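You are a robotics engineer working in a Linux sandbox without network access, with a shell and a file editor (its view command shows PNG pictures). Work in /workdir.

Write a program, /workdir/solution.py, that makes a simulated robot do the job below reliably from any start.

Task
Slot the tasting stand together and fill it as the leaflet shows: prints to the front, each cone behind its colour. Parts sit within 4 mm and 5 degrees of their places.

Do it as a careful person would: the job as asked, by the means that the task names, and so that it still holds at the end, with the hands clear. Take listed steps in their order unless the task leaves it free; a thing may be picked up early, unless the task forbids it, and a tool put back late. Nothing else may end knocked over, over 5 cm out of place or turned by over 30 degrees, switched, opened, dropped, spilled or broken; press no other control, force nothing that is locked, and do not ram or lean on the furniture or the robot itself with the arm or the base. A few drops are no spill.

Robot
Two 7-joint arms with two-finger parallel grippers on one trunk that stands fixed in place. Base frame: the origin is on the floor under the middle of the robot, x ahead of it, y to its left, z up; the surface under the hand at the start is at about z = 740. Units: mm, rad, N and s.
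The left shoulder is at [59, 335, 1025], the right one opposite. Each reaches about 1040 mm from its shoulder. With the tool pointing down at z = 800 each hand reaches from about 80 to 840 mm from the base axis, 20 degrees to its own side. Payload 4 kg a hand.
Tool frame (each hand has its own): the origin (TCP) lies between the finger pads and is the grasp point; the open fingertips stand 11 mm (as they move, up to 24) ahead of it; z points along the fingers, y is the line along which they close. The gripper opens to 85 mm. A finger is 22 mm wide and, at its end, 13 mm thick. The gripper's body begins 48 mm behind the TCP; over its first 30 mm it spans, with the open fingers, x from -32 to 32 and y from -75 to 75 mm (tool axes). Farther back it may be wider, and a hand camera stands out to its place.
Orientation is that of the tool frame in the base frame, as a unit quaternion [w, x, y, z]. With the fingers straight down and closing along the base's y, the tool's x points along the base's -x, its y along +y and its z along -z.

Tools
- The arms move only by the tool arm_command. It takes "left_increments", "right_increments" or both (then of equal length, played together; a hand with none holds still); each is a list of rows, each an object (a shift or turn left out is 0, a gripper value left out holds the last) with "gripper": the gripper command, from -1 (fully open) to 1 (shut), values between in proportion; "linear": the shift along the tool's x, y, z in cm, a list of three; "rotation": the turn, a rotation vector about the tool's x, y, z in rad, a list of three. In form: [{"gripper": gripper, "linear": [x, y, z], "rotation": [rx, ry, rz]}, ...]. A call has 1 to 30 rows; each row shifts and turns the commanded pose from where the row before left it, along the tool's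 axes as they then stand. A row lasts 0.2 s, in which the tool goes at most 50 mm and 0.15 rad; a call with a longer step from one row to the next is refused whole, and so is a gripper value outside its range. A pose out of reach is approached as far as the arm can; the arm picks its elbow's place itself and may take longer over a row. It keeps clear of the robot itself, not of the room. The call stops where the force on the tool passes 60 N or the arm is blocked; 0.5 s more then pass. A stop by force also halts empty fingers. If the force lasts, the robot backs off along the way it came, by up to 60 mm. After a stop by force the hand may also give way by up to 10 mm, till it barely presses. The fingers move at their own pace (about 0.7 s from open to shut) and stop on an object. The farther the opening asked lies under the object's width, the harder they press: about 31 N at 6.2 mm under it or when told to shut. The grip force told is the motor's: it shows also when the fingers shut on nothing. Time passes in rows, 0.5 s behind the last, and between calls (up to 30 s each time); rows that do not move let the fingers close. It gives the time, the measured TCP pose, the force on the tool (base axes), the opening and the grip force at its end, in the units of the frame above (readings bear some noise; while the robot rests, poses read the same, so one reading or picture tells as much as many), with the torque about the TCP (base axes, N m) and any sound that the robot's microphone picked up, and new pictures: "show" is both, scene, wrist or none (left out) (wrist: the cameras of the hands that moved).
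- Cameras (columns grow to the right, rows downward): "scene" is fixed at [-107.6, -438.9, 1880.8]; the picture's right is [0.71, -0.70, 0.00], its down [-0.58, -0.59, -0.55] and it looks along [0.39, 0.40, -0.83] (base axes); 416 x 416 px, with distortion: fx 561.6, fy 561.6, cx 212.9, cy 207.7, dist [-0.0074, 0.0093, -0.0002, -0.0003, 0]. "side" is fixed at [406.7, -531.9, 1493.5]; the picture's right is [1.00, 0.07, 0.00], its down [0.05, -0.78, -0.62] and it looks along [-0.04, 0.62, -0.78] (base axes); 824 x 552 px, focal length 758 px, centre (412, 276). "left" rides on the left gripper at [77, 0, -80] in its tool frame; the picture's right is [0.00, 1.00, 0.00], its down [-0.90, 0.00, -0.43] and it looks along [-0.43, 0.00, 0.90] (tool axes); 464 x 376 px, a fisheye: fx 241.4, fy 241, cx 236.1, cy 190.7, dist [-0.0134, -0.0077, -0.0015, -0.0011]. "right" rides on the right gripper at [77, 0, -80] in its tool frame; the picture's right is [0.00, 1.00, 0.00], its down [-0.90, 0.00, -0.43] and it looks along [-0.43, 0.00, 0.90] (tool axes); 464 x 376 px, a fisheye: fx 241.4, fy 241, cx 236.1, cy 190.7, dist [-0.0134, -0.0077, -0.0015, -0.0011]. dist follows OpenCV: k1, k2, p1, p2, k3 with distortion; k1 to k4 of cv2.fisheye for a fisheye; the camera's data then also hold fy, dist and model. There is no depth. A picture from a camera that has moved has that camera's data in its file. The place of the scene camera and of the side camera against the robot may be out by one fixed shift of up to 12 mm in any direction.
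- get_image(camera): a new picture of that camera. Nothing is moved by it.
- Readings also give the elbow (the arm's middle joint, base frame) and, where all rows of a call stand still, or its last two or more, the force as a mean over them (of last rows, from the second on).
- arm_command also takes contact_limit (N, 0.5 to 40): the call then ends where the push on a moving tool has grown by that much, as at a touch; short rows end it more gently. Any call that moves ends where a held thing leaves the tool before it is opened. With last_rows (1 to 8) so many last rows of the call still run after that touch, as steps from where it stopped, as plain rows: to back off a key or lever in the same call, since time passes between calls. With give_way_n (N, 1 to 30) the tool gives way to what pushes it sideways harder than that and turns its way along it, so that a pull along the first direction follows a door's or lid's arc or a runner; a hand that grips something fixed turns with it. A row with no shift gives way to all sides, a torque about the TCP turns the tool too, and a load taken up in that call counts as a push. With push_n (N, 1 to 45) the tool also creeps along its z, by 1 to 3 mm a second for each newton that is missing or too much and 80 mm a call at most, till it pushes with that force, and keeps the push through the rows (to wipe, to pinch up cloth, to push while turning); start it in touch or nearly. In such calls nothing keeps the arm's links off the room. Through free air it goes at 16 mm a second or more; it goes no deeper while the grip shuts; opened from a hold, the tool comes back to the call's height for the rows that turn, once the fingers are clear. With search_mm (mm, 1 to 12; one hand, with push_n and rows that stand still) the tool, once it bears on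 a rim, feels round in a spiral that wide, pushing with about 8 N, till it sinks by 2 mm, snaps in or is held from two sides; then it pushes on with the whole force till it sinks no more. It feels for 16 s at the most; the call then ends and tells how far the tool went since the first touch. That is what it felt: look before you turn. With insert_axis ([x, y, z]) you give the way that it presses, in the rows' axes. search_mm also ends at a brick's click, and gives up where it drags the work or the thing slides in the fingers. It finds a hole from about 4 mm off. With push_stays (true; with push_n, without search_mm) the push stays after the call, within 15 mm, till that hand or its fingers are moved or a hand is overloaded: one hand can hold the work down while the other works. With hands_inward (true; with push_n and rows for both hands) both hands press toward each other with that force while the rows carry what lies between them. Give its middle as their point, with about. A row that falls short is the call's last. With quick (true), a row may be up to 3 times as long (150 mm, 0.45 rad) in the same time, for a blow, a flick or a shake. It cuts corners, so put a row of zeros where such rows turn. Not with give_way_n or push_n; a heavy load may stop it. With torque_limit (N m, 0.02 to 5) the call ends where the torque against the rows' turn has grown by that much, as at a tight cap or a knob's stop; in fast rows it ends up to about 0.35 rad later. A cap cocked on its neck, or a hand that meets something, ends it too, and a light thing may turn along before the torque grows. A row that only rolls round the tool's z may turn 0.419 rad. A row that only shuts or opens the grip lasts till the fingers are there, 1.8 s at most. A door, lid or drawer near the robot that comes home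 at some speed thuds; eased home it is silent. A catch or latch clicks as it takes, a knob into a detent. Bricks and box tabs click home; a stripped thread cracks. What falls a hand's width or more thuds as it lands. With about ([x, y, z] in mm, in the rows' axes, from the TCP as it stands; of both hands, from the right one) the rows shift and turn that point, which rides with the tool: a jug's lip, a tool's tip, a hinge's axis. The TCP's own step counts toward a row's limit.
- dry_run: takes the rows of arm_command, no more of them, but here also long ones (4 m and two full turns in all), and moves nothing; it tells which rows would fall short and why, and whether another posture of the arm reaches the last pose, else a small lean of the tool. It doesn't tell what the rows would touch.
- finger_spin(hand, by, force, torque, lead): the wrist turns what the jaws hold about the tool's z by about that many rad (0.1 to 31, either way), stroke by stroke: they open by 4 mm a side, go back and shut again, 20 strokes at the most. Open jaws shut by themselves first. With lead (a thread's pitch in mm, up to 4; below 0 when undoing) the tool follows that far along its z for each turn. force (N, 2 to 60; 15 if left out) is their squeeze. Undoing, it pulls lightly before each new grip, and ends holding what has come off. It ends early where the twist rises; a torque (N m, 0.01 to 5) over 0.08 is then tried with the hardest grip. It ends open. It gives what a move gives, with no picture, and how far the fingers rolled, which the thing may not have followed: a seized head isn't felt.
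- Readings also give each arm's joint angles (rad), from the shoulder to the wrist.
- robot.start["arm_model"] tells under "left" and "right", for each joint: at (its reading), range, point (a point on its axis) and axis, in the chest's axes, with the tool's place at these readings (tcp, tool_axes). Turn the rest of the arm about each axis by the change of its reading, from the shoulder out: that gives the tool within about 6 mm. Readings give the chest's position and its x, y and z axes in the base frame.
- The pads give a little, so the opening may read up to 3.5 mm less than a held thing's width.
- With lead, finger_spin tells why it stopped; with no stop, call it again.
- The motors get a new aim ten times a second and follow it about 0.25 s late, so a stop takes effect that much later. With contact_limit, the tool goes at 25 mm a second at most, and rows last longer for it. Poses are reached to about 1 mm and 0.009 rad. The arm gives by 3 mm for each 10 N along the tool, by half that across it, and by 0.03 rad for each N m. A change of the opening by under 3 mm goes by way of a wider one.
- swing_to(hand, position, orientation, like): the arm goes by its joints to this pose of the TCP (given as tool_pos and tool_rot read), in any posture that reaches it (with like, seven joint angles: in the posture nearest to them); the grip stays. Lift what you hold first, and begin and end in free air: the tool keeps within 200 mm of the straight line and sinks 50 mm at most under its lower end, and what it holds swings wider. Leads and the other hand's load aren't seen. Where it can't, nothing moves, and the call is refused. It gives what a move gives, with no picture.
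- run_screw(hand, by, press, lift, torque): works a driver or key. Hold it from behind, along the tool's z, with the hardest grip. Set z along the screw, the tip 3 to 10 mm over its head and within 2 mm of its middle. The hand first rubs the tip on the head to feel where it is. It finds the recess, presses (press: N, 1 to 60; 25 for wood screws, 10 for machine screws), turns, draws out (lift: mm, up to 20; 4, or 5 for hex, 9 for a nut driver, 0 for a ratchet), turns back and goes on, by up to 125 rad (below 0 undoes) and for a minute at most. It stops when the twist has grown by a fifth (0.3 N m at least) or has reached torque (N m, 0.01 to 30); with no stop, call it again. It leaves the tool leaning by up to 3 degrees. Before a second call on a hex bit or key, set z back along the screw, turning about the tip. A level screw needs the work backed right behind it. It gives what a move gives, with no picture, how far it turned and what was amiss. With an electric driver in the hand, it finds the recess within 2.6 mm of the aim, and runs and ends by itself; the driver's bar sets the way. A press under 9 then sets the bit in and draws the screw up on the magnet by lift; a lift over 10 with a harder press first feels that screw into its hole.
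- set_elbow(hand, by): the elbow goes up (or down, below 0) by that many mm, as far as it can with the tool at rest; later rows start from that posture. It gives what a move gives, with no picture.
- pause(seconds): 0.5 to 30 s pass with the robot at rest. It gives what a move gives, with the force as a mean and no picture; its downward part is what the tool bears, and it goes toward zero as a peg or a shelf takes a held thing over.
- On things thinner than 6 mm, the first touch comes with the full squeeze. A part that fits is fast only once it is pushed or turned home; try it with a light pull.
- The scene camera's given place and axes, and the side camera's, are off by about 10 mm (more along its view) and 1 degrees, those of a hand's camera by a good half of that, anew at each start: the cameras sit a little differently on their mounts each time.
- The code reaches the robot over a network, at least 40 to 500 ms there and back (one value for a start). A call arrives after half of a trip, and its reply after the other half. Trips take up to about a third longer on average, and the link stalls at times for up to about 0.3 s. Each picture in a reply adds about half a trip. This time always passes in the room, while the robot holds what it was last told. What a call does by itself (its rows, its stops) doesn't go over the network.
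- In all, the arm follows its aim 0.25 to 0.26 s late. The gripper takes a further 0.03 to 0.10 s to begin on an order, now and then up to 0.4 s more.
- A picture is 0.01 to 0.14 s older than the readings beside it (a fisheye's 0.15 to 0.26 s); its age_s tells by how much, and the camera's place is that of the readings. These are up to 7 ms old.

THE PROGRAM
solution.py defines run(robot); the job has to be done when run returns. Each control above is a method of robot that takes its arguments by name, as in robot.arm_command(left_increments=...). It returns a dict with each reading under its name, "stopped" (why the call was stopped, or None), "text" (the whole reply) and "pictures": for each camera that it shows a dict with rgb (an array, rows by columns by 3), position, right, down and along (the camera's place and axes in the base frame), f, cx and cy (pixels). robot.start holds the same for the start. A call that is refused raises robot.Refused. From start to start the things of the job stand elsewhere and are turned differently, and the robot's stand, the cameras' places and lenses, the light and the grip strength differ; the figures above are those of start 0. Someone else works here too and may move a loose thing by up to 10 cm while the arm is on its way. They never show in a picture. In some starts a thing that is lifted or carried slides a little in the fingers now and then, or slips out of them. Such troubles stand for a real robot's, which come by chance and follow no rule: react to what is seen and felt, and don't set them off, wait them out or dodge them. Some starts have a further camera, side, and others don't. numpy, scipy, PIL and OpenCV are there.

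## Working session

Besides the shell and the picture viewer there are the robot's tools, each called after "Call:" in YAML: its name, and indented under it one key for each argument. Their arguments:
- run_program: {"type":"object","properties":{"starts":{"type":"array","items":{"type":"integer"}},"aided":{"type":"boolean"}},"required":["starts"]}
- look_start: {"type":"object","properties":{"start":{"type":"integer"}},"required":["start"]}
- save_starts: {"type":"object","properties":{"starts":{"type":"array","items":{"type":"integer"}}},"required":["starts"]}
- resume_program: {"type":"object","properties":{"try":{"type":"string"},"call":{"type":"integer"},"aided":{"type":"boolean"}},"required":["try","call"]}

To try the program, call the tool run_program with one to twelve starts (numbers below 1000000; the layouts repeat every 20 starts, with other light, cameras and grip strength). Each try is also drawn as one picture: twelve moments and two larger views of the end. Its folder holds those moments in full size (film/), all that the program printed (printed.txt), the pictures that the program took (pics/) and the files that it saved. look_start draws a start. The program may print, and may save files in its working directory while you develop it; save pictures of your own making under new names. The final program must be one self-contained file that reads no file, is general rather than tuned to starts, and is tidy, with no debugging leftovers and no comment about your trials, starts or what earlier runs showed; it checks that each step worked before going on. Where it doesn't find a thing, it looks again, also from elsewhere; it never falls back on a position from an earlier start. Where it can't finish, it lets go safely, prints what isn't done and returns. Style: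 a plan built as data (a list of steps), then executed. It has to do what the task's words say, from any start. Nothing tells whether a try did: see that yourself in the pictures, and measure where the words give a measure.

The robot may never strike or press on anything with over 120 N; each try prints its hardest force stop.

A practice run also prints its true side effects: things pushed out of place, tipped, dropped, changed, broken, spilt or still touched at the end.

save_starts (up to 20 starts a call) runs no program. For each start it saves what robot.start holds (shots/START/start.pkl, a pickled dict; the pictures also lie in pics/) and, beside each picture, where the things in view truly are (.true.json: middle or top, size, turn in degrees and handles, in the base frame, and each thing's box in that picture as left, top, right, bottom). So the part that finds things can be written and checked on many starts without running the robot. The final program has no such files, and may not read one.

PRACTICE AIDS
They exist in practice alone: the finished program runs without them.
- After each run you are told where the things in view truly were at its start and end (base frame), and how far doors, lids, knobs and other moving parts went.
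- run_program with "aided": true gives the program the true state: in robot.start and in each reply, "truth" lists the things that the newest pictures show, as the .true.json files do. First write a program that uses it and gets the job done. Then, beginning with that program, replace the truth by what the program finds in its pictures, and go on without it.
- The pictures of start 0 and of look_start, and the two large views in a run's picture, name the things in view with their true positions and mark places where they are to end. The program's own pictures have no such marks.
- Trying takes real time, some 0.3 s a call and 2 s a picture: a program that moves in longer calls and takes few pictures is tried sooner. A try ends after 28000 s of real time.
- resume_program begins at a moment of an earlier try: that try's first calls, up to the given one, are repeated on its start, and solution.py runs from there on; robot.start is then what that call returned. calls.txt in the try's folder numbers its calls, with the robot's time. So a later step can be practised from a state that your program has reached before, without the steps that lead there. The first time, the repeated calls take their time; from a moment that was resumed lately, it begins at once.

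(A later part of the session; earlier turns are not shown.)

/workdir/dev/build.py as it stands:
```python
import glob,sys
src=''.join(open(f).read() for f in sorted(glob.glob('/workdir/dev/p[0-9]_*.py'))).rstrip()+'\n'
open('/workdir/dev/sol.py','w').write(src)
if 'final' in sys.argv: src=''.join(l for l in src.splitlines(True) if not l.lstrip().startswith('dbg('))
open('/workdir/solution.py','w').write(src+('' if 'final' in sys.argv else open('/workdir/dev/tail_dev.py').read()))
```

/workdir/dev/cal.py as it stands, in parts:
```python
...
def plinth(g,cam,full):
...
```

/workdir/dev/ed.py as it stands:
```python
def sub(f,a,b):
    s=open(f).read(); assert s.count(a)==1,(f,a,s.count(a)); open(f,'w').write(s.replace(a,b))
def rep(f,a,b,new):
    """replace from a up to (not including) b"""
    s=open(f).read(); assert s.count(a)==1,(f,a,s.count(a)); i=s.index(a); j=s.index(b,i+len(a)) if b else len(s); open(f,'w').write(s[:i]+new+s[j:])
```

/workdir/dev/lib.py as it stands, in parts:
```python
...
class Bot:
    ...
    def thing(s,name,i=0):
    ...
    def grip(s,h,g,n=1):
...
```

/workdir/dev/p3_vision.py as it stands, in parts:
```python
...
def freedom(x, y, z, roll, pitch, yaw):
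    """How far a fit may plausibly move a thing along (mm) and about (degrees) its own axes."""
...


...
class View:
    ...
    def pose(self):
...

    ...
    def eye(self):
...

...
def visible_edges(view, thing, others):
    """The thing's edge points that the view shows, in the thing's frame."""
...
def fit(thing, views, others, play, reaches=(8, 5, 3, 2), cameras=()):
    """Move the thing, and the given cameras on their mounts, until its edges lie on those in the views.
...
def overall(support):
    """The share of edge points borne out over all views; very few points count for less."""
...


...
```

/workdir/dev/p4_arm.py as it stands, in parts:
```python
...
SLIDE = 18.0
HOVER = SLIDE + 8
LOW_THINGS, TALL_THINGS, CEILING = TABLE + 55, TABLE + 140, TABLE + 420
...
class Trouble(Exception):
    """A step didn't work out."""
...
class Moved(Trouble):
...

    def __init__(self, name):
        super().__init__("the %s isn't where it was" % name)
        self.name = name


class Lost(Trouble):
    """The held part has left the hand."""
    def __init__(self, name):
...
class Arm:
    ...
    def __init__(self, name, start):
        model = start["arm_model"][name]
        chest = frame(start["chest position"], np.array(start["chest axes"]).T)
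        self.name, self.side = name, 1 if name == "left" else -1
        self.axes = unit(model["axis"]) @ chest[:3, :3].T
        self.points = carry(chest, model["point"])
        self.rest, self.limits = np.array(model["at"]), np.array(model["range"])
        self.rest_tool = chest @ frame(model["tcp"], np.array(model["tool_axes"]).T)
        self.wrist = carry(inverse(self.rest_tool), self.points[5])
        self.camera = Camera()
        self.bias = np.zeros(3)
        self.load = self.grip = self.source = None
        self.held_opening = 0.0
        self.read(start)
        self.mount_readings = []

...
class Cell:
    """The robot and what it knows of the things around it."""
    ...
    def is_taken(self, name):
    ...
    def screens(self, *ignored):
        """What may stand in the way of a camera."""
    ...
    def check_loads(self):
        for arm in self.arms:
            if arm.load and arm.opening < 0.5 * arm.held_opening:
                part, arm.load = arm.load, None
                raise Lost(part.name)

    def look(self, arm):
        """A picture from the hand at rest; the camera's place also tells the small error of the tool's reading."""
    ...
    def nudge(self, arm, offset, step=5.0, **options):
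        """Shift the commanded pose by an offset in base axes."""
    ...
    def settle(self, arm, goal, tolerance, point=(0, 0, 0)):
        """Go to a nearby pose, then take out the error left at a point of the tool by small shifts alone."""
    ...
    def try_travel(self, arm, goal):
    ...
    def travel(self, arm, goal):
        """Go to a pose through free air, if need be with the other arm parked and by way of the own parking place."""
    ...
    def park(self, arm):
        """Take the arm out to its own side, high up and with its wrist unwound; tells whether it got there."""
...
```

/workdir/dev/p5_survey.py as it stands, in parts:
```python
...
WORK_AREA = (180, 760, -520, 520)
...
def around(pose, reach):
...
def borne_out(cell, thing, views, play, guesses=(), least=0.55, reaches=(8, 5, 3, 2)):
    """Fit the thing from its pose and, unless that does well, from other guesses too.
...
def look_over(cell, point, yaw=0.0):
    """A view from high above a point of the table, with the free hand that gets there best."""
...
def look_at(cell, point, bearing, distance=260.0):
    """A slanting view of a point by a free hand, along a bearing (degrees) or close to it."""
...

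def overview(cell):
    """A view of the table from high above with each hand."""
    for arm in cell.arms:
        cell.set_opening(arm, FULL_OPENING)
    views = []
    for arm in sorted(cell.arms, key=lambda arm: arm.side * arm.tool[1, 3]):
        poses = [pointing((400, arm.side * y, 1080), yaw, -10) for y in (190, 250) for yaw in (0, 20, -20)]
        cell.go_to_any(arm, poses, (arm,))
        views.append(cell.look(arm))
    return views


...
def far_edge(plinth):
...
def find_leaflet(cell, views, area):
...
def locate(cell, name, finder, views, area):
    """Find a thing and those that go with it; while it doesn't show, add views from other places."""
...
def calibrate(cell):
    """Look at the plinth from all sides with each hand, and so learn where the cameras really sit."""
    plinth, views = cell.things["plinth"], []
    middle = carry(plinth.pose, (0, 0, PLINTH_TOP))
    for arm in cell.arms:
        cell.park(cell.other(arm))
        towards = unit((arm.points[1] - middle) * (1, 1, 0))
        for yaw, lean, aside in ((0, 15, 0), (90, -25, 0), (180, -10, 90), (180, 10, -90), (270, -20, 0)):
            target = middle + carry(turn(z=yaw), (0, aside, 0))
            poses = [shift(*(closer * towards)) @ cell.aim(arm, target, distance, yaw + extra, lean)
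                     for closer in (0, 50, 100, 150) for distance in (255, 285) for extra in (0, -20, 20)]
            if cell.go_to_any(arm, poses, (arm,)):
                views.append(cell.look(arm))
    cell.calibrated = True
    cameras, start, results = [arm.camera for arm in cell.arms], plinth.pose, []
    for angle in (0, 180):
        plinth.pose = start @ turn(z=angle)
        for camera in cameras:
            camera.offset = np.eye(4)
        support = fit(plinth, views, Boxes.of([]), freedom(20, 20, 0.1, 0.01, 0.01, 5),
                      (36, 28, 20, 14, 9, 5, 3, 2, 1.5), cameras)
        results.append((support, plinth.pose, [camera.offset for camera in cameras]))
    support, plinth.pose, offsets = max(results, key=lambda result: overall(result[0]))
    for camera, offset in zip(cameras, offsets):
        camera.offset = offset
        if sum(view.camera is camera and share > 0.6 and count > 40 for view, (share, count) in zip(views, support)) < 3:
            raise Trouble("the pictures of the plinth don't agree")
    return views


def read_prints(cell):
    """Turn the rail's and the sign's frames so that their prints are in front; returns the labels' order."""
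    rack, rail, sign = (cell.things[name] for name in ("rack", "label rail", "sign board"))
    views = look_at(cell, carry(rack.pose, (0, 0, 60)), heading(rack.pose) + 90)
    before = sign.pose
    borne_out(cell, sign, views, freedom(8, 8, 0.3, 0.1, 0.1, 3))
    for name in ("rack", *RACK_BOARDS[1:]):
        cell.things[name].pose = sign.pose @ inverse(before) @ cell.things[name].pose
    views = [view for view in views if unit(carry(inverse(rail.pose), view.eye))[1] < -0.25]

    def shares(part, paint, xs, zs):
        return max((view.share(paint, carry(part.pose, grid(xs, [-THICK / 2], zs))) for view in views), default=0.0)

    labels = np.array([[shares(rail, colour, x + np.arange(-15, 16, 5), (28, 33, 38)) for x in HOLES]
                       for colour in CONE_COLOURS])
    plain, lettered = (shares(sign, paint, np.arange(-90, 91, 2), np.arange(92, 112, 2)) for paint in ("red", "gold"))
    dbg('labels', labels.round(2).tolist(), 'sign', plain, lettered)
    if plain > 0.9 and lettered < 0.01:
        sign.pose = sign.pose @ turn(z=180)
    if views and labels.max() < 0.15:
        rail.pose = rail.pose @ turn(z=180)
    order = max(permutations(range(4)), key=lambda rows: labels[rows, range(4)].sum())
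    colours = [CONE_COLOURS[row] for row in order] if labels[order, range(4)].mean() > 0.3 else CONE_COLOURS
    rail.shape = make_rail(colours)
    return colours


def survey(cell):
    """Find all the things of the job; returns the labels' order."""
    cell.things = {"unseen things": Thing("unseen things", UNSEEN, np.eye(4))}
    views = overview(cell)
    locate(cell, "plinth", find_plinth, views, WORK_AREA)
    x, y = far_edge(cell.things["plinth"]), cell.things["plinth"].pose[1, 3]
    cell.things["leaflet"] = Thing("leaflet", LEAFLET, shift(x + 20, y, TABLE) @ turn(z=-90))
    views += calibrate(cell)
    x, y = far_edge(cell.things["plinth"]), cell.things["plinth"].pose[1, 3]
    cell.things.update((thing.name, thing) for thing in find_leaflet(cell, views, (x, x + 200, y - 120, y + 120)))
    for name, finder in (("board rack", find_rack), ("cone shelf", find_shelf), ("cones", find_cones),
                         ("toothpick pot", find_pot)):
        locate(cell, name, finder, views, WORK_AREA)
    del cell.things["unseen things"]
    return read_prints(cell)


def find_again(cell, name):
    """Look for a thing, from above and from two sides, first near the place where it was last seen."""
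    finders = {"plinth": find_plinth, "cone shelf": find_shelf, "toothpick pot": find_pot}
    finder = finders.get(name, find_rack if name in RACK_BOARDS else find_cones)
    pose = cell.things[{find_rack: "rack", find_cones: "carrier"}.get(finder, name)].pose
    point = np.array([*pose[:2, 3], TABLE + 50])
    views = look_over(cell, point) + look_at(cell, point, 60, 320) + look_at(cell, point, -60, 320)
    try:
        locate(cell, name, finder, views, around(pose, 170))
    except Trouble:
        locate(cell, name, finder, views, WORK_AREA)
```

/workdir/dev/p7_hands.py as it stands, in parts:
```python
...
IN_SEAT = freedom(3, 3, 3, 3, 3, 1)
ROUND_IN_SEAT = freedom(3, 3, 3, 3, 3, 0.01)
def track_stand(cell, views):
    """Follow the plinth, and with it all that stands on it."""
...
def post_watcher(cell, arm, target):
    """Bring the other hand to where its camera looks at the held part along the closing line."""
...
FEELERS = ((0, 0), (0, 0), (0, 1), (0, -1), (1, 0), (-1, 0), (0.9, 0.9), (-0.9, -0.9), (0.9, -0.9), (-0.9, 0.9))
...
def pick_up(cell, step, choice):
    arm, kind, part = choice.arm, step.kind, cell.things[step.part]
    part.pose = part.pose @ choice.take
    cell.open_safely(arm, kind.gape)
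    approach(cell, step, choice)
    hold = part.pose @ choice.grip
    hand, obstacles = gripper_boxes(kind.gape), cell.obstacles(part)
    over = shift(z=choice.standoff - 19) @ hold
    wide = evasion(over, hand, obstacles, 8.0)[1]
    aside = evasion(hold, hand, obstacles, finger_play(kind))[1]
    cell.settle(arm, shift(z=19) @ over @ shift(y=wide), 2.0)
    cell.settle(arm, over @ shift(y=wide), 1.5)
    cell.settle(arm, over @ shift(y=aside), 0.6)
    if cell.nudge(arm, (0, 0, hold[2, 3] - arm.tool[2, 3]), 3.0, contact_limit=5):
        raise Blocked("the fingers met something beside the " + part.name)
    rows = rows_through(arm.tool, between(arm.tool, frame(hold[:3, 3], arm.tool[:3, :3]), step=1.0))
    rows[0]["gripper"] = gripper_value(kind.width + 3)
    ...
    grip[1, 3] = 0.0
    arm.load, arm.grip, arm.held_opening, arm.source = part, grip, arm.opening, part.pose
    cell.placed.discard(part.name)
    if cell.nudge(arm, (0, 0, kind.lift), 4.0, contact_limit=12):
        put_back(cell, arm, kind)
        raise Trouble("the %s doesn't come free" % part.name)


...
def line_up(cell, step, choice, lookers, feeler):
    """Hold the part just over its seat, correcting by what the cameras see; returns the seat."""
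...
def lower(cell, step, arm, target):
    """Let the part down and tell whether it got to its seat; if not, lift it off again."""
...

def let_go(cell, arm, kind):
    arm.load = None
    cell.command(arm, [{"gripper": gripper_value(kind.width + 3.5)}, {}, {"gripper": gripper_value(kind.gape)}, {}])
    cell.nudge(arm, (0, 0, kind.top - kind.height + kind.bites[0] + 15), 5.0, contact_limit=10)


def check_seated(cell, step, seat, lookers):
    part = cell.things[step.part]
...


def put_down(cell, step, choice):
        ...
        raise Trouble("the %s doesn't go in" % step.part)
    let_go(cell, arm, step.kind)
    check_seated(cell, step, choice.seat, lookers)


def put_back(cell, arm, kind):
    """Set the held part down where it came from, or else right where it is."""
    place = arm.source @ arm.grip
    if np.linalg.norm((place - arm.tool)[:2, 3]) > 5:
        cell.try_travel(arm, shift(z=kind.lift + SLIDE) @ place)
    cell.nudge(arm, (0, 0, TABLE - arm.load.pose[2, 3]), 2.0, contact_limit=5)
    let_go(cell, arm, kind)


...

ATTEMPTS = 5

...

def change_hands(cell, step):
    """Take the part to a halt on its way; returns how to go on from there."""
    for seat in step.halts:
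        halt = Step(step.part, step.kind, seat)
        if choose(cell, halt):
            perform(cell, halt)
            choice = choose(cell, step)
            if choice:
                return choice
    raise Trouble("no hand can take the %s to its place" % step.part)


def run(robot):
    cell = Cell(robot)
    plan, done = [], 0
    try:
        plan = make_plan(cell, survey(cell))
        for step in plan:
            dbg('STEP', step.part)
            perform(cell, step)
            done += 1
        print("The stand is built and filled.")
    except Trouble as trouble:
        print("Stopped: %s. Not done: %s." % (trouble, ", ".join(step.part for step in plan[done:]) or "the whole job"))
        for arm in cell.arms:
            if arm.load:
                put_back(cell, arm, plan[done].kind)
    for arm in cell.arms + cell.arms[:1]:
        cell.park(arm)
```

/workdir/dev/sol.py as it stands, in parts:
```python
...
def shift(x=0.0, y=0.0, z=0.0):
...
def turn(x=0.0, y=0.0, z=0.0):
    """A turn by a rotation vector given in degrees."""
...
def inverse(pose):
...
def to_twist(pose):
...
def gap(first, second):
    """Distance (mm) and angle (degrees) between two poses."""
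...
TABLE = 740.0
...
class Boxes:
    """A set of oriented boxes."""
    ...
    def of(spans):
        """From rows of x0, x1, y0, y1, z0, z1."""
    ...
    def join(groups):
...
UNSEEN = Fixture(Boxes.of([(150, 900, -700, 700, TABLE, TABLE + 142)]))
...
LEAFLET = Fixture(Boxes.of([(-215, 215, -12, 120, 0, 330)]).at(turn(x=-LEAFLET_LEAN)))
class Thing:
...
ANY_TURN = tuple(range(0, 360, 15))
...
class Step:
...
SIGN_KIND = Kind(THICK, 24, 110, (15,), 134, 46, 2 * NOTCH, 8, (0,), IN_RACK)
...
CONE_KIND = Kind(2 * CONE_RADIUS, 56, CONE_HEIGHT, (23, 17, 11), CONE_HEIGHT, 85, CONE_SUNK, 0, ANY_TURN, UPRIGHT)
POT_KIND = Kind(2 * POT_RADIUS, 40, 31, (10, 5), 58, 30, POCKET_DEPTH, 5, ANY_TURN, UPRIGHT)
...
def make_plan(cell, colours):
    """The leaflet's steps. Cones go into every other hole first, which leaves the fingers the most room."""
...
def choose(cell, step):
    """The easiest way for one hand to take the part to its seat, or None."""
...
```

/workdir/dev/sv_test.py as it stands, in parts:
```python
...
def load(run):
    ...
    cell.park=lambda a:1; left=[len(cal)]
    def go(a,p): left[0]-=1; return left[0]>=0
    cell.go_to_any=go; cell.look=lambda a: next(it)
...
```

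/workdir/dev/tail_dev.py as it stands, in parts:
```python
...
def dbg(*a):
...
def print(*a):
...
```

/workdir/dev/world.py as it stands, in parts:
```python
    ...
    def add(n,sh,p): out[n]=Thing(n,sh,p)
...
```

```bash
cd /workdir/dev; cat > /tmp/e.py <<'EOF'
import sys; sys.path.insert(0,'/workdir/dev')
from ed import *
rep('p7_hands.py','def check_seated(','def put_back(','''def sits_right(cell, step, views):
    """Whether the views show the part in its seat."""
    part = cell.things[step.part]
    track_stand(cell, views)
    target = part.pose = cell.things["plinth"].pose @ step.seat
    guesses = [shift(z=z) @ target @ turn(y=pitch) for z in (6, 12, 20) for pitch in (0, -4, 4)]
    seen = borne_out(cell, part, views, ROUND_IN_SEAT if step.kind.symmetry is ANY_TURN else IN_SEAT, guesses, 0.45)
    middle = shift(z=step.kind.top / 2)
    distance, angle = gap(target @ middle, part.pose @ middle)
    dbg('   SEATED', part.name, seen, to_twist(inverse(target @ middle) @ part.pose @ middle) * [1, 1, 1, 57.3, 57.3, 57.3])
    return seen and distance < 3.2 and angle < 4


def put_down(cell, step, choice):
    arm = choice.arm
    target = cell.things["plinth"].pose @ choice.seat
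    cell.travel(arm, shift(z=step.kind.depth + HOVER) @ target @ arm.grip)
    lookers = [arm] + post_watcher(cell, arm, target)
    if not any(lower(cell, step, arm, line_up(cell, step, choice, lookers, feeler)) for feeler in FEELERS):
        raise Trouble("the %s doesn't go in" % step.part)
    let_go(cell, arm, step.kind)
    if not sits_right(cell, step, [cell.look(looker) for looker in lookers]):
        raise Trouble("the %s doesn't sit right" % step.part)


''')
rep('p7_hands.py','ATTEMPTS = 5','def change_hands','''ATTEMPTS = 7


def draw_back(cell):
    """Raise the empty hands that are down among the things."""
    for arm in cell.arms:
        if not arm.load and arm.tool[2, 3] < TALL_THINGS + 40:
            cell.nudge(arm, (0, 0, 45), contact_limit=15)


def is_at_seat(cell, step):
    seat = cell.things["plinth"].pose @ step.seat
    return not cell.is_taken(step.part) and np.linalg.norm((cell.things[step.part].pose - seat)[:2, 3]) < 25


def recover(cell, step, trouble):
    """Take the hands back and find out where things are now. What slipped out may be back where it came from."""
    draw_back(cell)
    if isinstance(trouble, Lost) and not is_at_seat(cell, step):
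        cell.things[step.part].pose = trouble.source
    if isinstance(trouble, Moved):
        find_again(cell, trouble.name)


def perform(cell, step):
    """Do one step, looking and trying again where something goes wrong."""
    choice = trouble = None
    cell.placed.discard(step.part)
    for _ in range(ATTEMPTS):
        try:
            if trouble:
                recover(cell, step, trouble)
            if not (is_at_seat(cell, step) and sits_right(cell, step, look_around(cell, cell.things[step.part]))):
                if not cell.is_taken(step.part):
                    choice = choose(cell, step) or change_hands(cell, step)
                    dbg('   choice', choice.arm.name, round(choice.cost, 1), choice.grip[:3, 2], choice.standoff)
                    pick_up(cell, step, choice)
                put_down(cell, step, choice)
            cell.placed.add(step.part)
            return
        except Trouble as error:
            dbg('TROUBLE', repr(error))
            trouble = error
    raise trouble


''')
rep('p7_hands.py','def change_hands',None,'''def change_hands(cell, step):
    """Take the part to a halt on its way; returns how to go on from there."""
    for seat in step.halts:
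        halt = Step(step.part, step.kind, seat)
        if choose(cell, halt):
            perform(cell, halt)
            cell.placed.discard(step.part)
            choice = choose(cell, step)
            if choice:
                return choice
    raise Trouble("no hand can take the %s to its place" % step.part)


def inspect(cell, plan):
    """Look over the finished stand, and put right what has shifted if nothing rests on it."""
    views = look_around(cell, cell.things["cone shelf"])
    for step in plan:
        part = cell.things[step.part]
        in_sight = sum(len(visible_edges(view, part, cell.screens(part))[0]) for view in views) > 50
        if in_sight and not sits_right(cell, step, views):
            cell.placed.discard(step.part)
            if step.kind in (SIGN_KIND, CONE_KIND, POT_KIND):
                perform(cell, step)
            elif sits_right(cell, step, views + look_around(cell, part, 120)):
                cell.placed.add(step.part)


def withdraw(cell):
    """Set down what is still held and take both hands clear."""
    for arm in cell.arms * 2:
        try:
            if arm.load:
                put_back(cell, arm)
            cell.park(arm)
        except Trouble:
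            draw_back(cell)


def run(robot):
    cell, plan = Cell(robot), []
    try:
        plan = make_plan(cell, survey(cell))
        for step in plan:
            dbg('STEP', step.part)
            perform(cell, step)
        dbg('STEP inspect')
        inspect(cell, plan)
    except Trouble as trouble:
        print("Stopped: %s." % trouble)
    withdraw(cell)
    left = [step.part for step in plan if step.part not in cell.placed] if plan else ["all parts"]
    print("Not in place: %s." % ", ".join(left) if left else "The stand is built and filled.")
''')
sub('p7_hands.py','''def put_back(cell, arm, kind):
    """Set the held part down where it came from, or else right where it is."""
    place = arm.source @ arm.grip
    if np.linalg.norm((place - arm.tool)[:2, 3]) > 5:
        cell.try_travel(arm, shift(z=kind.lift + SLIDE) @ place)
    cell.nudge(arm, (0, 0, TABLE - arm.load.pose[2, 3]), 2.0, contact_limit=5)
    let_go(cell, arm, kind)
''','''def put_back(cell, arm):
    """Set the held part down where it came from, or else right where it is."""
    place, over = arm.source @ arm.grip, shift(z=arm.kind.lift + SLIDE)
    if np.linalg.norm((place - arm.tool)[:2, 3]) > 5 and cell.try_travel(arm, over @ place):
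        cell.settle(arm, over @ place, 0.5)
    cell.nudge(arm, (0, 0, TABLE - arm.load.pose[2, 3]), 2.0, contact_limit=5)
    let_go(cell, arm)
''')
sub('p7_hands.py','''def let_go(cell, arm, kind):
    arm.load = None
''','''def let_go(cell, arm):
    arm.load, kind = None, arm.kind
''')
sub('p7_hands.py','let_go(cell, arm, step.kind)','let_go(cell, arm)')
sub('p7_hands.py','put_back(cell, arm, kind)','put_back(cell, arm)')
sub('p7_hands.py','''    arm.load, arm.grip, arm.held_opening, arm.source = part, grip, arm.opening, part.pose
    cell.placed.discard(part.name)
''','''    arm.load, arm.kind, arm.grip, arm.source = part, kind, grip, part.pose
''')
sub('p4_arm.py','''        self.load = self.grip = self.source = None
        self.held_opening = 0.0
''','''        self.load = self.kind = self.grip = self.source = None
''')
sub('p4_arm.py','''            if arm.load and arm.opening < 0.5 * arm.held_opening:
                part, arm.load = arm.load, None
                raise Lost(part.name)
''','''            if arm.load and arm.opening < 0.4 * arm.kind.width:
                part, arm.load = arm.load, None
                raise Lost(part.name, arm.source)
''')
sub('p4_arm.py','''    def __init__(self, name):
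        super().__init__("the %s slipped out of the hand" % name)
        self.name = name
''','''    def __init__(self, name, source):
        super().__init__("the %s slipped out of the hand" % name)
        self.source = source
''')
sub('p5_survey.py','''def overview(cell):''','''def look_around(cell, thing, bearing=55):
    """Two slanting views of a thing, one from either side."""
    point = np.array([*thing.pose[:2, 3], max(thing.pose[2, 3], TABLE + 50)])
    return look_at(cell, point, bearing, 300) + look_at(cell, point, -bearing, 300)


def overview(cell):''')
rep('p5_survey.py','''    pose = cell.things[{find_rack''','''    try:
        locate(cell, name, finder, views, around''','''    thing = cell.things[{find_rack: "rack", find_cones: "carrier"}.get(finder, name)]
    views = look_over(cell, thing.pose[:2, 3]) + look_around(cell, thing)
''')
sub('p5_survey.py','around(pose, 170)','around(thing.pose, 170)')
rep('p5_survey.py','def survey(cell):','def find_again(','''def survey(cell):
    """Find all the things of the job, starting afresh if that fails; returns the labels' order."""
    for tries_left in (2, 1, 0):
        try:
            find_all(cell)
            return read_prints(cell)
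        except Trouble:
            dbg('TROUBLE survey')
            if not tries_left:
                raise
            for arm in cell.arms:
                cell.park(arm)


def find_all(cell):
    cell.things = {"unseen things": Thing("unseen things", UNSEEN, np.eye(4))}
    views = overview(cell)
    locate(cell, "plinth", find_plinth, views, WORK_AREA)
    x, y = far_edge(cell.things["plinth"]), cell.things["plinth"].pose[1, 3]
    cell.things["leaflet"] = Thing("leaflet", LEAFLET, shift(x + 20, y, TABLE) @ turn(z=-90))
    views += calibrate(cell)
    x, y = far_edge(cell.things["plinth"]), cell.things["plinth"].pose[1, 3]
    cell.things.update((thing.name, thing) for thing in find_leaflet(cell, views, (x, x + 200, y - 120, y + 120)))
    for name, finder in (("board rack", find_rack), ("cone shelf", find_shelf), ("cones", find_cones),
                         ("toothpick pot", find_pot)):
        locate(cell, name, finder, views, WORK_AREA)
    del cell.things["unseen things"]


''')
rep('p5_survey.py','''    cell.calibrated = True
    cameras, start''','def read_prints','''    cameras, start, results = [arm.camera for arm in cell.arms], plinth.pose, []
    for angle in (0, 180):
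        plinth.pose = start @ turn(z=angle)
        for camera in cameras:
            camera.offset = np.eye(4)
        support = fit(plinth, views, Boxes.of([]), freedom(20, 20, 0.1, 0.01, 0.01, 5),
                      (36, 28, 20, 14, 9, 5, 3, 2, 1.5), cameras)
        results.append((support, plinth.pose, [camera.offset for camera in cameras]))
    support, plinth.pose, offsets = max(results, key=lambda result: overall(result[0]))
    agreeing = [view.camera for view, (share, count) in zip(views, support) if share > 0.6 and count > 40]
    cell.calibrated = all(agreeing.count(camera) >= 3 for camera in cameras)
    for camera, offset in zip(cameras, offsets):
        camera.offset = offset if cell.calibrated else np.eye(4)
    if not cell.calibrated:
        raise Trouble("the pictures of the plinth don't agree")
    return views


''')
EOF
python3 /tmp/e.py; python3 build.py; sed -i 's/def go(a,p):/def go(a,p,m):/' sv_test.py; export OMP_NUM_THREADS=1; (python3 sv_test.py 015_start30 015_start36 014_start26 & python3 sv_test.py 015_start29 015_start31 015_start38; wait) 2>&1 | cut -c1-260
```

```text
015_start29 plinth 1/-0.3; [0.8 4.5 0.4]; [-3.1  5.4 -2. ]; leafle 5/-1.0; sign b 2/0.5; cone s 1/0.4; red co 1; yellow 1; green  1; blue c 1; carrie 0/0.2; toothp 3 25s
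015_start30 plinth 1/-0.2; [-1.1  2.1 10.9]; [-8.5 -1.8 -5. ]; leafle 5/2.0; sign b 1/-0.3; cone s 0/0.0; red co 1; yellow 1; green  0; blue c 1; carrie 1/-0.5; toothp 1 26s
015_start31 plinth 1/-0.1; [-0.7 -4.2 -5.7]; [ 5.5 -4.   2.4]; leafle 7/0.0; sign b 1/0.4; cone s 1/-0.4; red co 0; yellow 1; green  0; blue c 0; carrie 0/-0.1; toothp 1 26s
015_start36 plinth 1/0.3; [ 5.4 -2.8 -2.6]; [-3.2  0.2 -1.6]; leafle 17/0.0; sign b 1/0.8; cone s 1/-0.5; red co 1; yellow 0; green  2; blue c 1; carrie 1/-0.3; toothp 1 26s
014_start26 plinth 0/0.6; [-4.3 -5.7 -6.5]; [-1.  -0.5 12.9]; leafle 6/-2.0; sign b 1/-0.2; cone s 1/0.5; red co 1; yellow 2; green  0; blue c 1; carrie 1/0.7; toothp 1 24s
015_start38 plinth 0/0.4; [ 4.   0.7 -6.5]; [  7.9  -0.1 -14.4]; leafle 6/0.0; sign b 1/-0.5; cone s 1/-0.3; red co 1; yellow 1; green  1; blue c 0; carrie 1/-0.1; toothp 2 25s
```

```bash
cd /workdir/dev; python3 -m pyflakes sol.py 2>&1 | head; cat fake.py | head -70; export OMP_NUM_THREADS=1; timeout 500 python3 fake.py 10 2>&1 | tail -5 | cut -c1-200
```

```text
python3.13: No module named pyflakes
"""kinematic stand-in: checks plan + routes without vision or physics"""
import builtins,traceback,os
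from world import *
import sol
VERB=os.environ.get('V')
sol.dbg=lambda *a: VERB and print(*a)
class Fake:
    class Refused(Exception): pass
    def __init__(s,st):
        s.start=st; s.arms={n:Arm(n,st) for n in ('left','right')}; s.t=0; s.calls=0; s.cell=None; s.worst=0
    def reply(s):
        r={'stopped':None,'text':'','time_s':s.t,'pictures':{}}
        for n,a in s.arms.items():
            x,y,z,w=Rotation.from_matrix(a.tool[:3,:3]).as_quat()
            r.update({n+'_tool_pos':a.tool[:3,3].copy(),n+'_tool_rot':[w,x,y,z],n+'_joint angles':a.joints.copy(),n+'_grip_width':a.opening,n+'_force':[0,0,0],n+'_torque':[0,0,0]})
        return r
    def arm_command(s,left_increments=None,right_increments=None,**k):
        s.calls+=1
        for n,rows in (('left',left_increments),('right',right_increments)):
            a=s.arms[n]
            assert rows is None or 0<len(rows)<=30
            for row in rows or []:
                l=np.array(row.get('linear',[0,0,0]))*10; r=np.array(row.get('rotation',[0,0,0]))
                assert np.linalg.norm(l)<=50 and np.linalg.norm(r)<=0.15,row
                a.tool=a.tool@from_twist(np.r_[l,r]); j=a.follow(a.joints,a.tool,8)
                if j is None or a.to_limits(j)<0: print('   LIMIT',n,np.round(a.joints,2),a.stretch(a.tool))
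                if j is not None: a.joints=j
                s.worst=max(s.worst,abs(a.joints[2]))
                if 'gripper' in row:
                    o=85*(1-row['gripper'])/2
                    if o<1:
                        near=min(s.cell.things.values(),key=lambda t:np.linalg.norm(carry(t.pose,(0,0,getattr(t.shape,'_h',999)))-a.tool[:3,3]))
                        o=near.shape._w
                    a.opening=o
                s.t+=.2
        s.t+=.8
        return s.reply()
    def swing_to(s,hand,position,orientation,like):
        s.arms[hand].joints=np.array(like); s.t+=3; return s.reply()
    def pause(s,seconds): return s.reply()
def setup(s,things=None):
    rb=Fake(start(s)); T=things or true_things(s)
    for t in T.values():
        for sh,h,w in ((SIDE,100,6),(SIGN,130,6),(SHELF,10,52)):
            sh._h,sh._w=h,w
        if t.name=='label rail': t.shape._h,t.shape._w=50,6
        if isinstance(t.shape,Cone): t.shape._h,t.shape._w=105,45
        if isinstance(t.shape,Pot): t.shape._h,t.shape._w=45,28
    def survey(cell):
        rb.cell=cell; cell.things=T; cell.calibrated=True
        for a in cell.arms: cell.park(a)
        return CONE_COLOURS
    sol.survey=survey
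    sol.Cell.look=lambda self,arm: None
    sol.fit=lambda *a,**k:[(1.0,100)]
    return rb
if __name__=='__main__':
    pw=sol.post_watcher
    for s in map(int,sys.argv[1:]):
        rb=setup(s); t=time.process_time(); W=[]
        def pw2(cell,arm,*a):
            r=pw(cell,arm,*a)
            W.append(arm.name[0]+('%.1f'%abs(unit(arm.load.pose[:3,3]-carry(r[0].tool,MOUNT[:3,3]))@arm.load.pose[:3,1]) if r else '-')); return r
        sol.post_watcher=pw2
        try: sol.run(rb); res='ok'
        except Exception as e: res=repr(e)+' '+' < '.join(f.name for f in traceback.extract_tb(e.__traceback__)[2:])
        print(s,res,' '.join(W),'sim %.0fs calls %d cpu %.0fs q3 %.1f'%(rb.t,rb.calls,time.process_time()-t,rb.worst),flush=True)
10 AttributeError("'NoneType' object has no attribute 'eye'") inspect < <genexpr> < visible_edges r0.9 l0.9 l0.8 r0.9 l0.9 r0.9 r0.9 r0.9 r0.9 r0.9 sim 529s calls 162 cpu 62s q3 1.2
```

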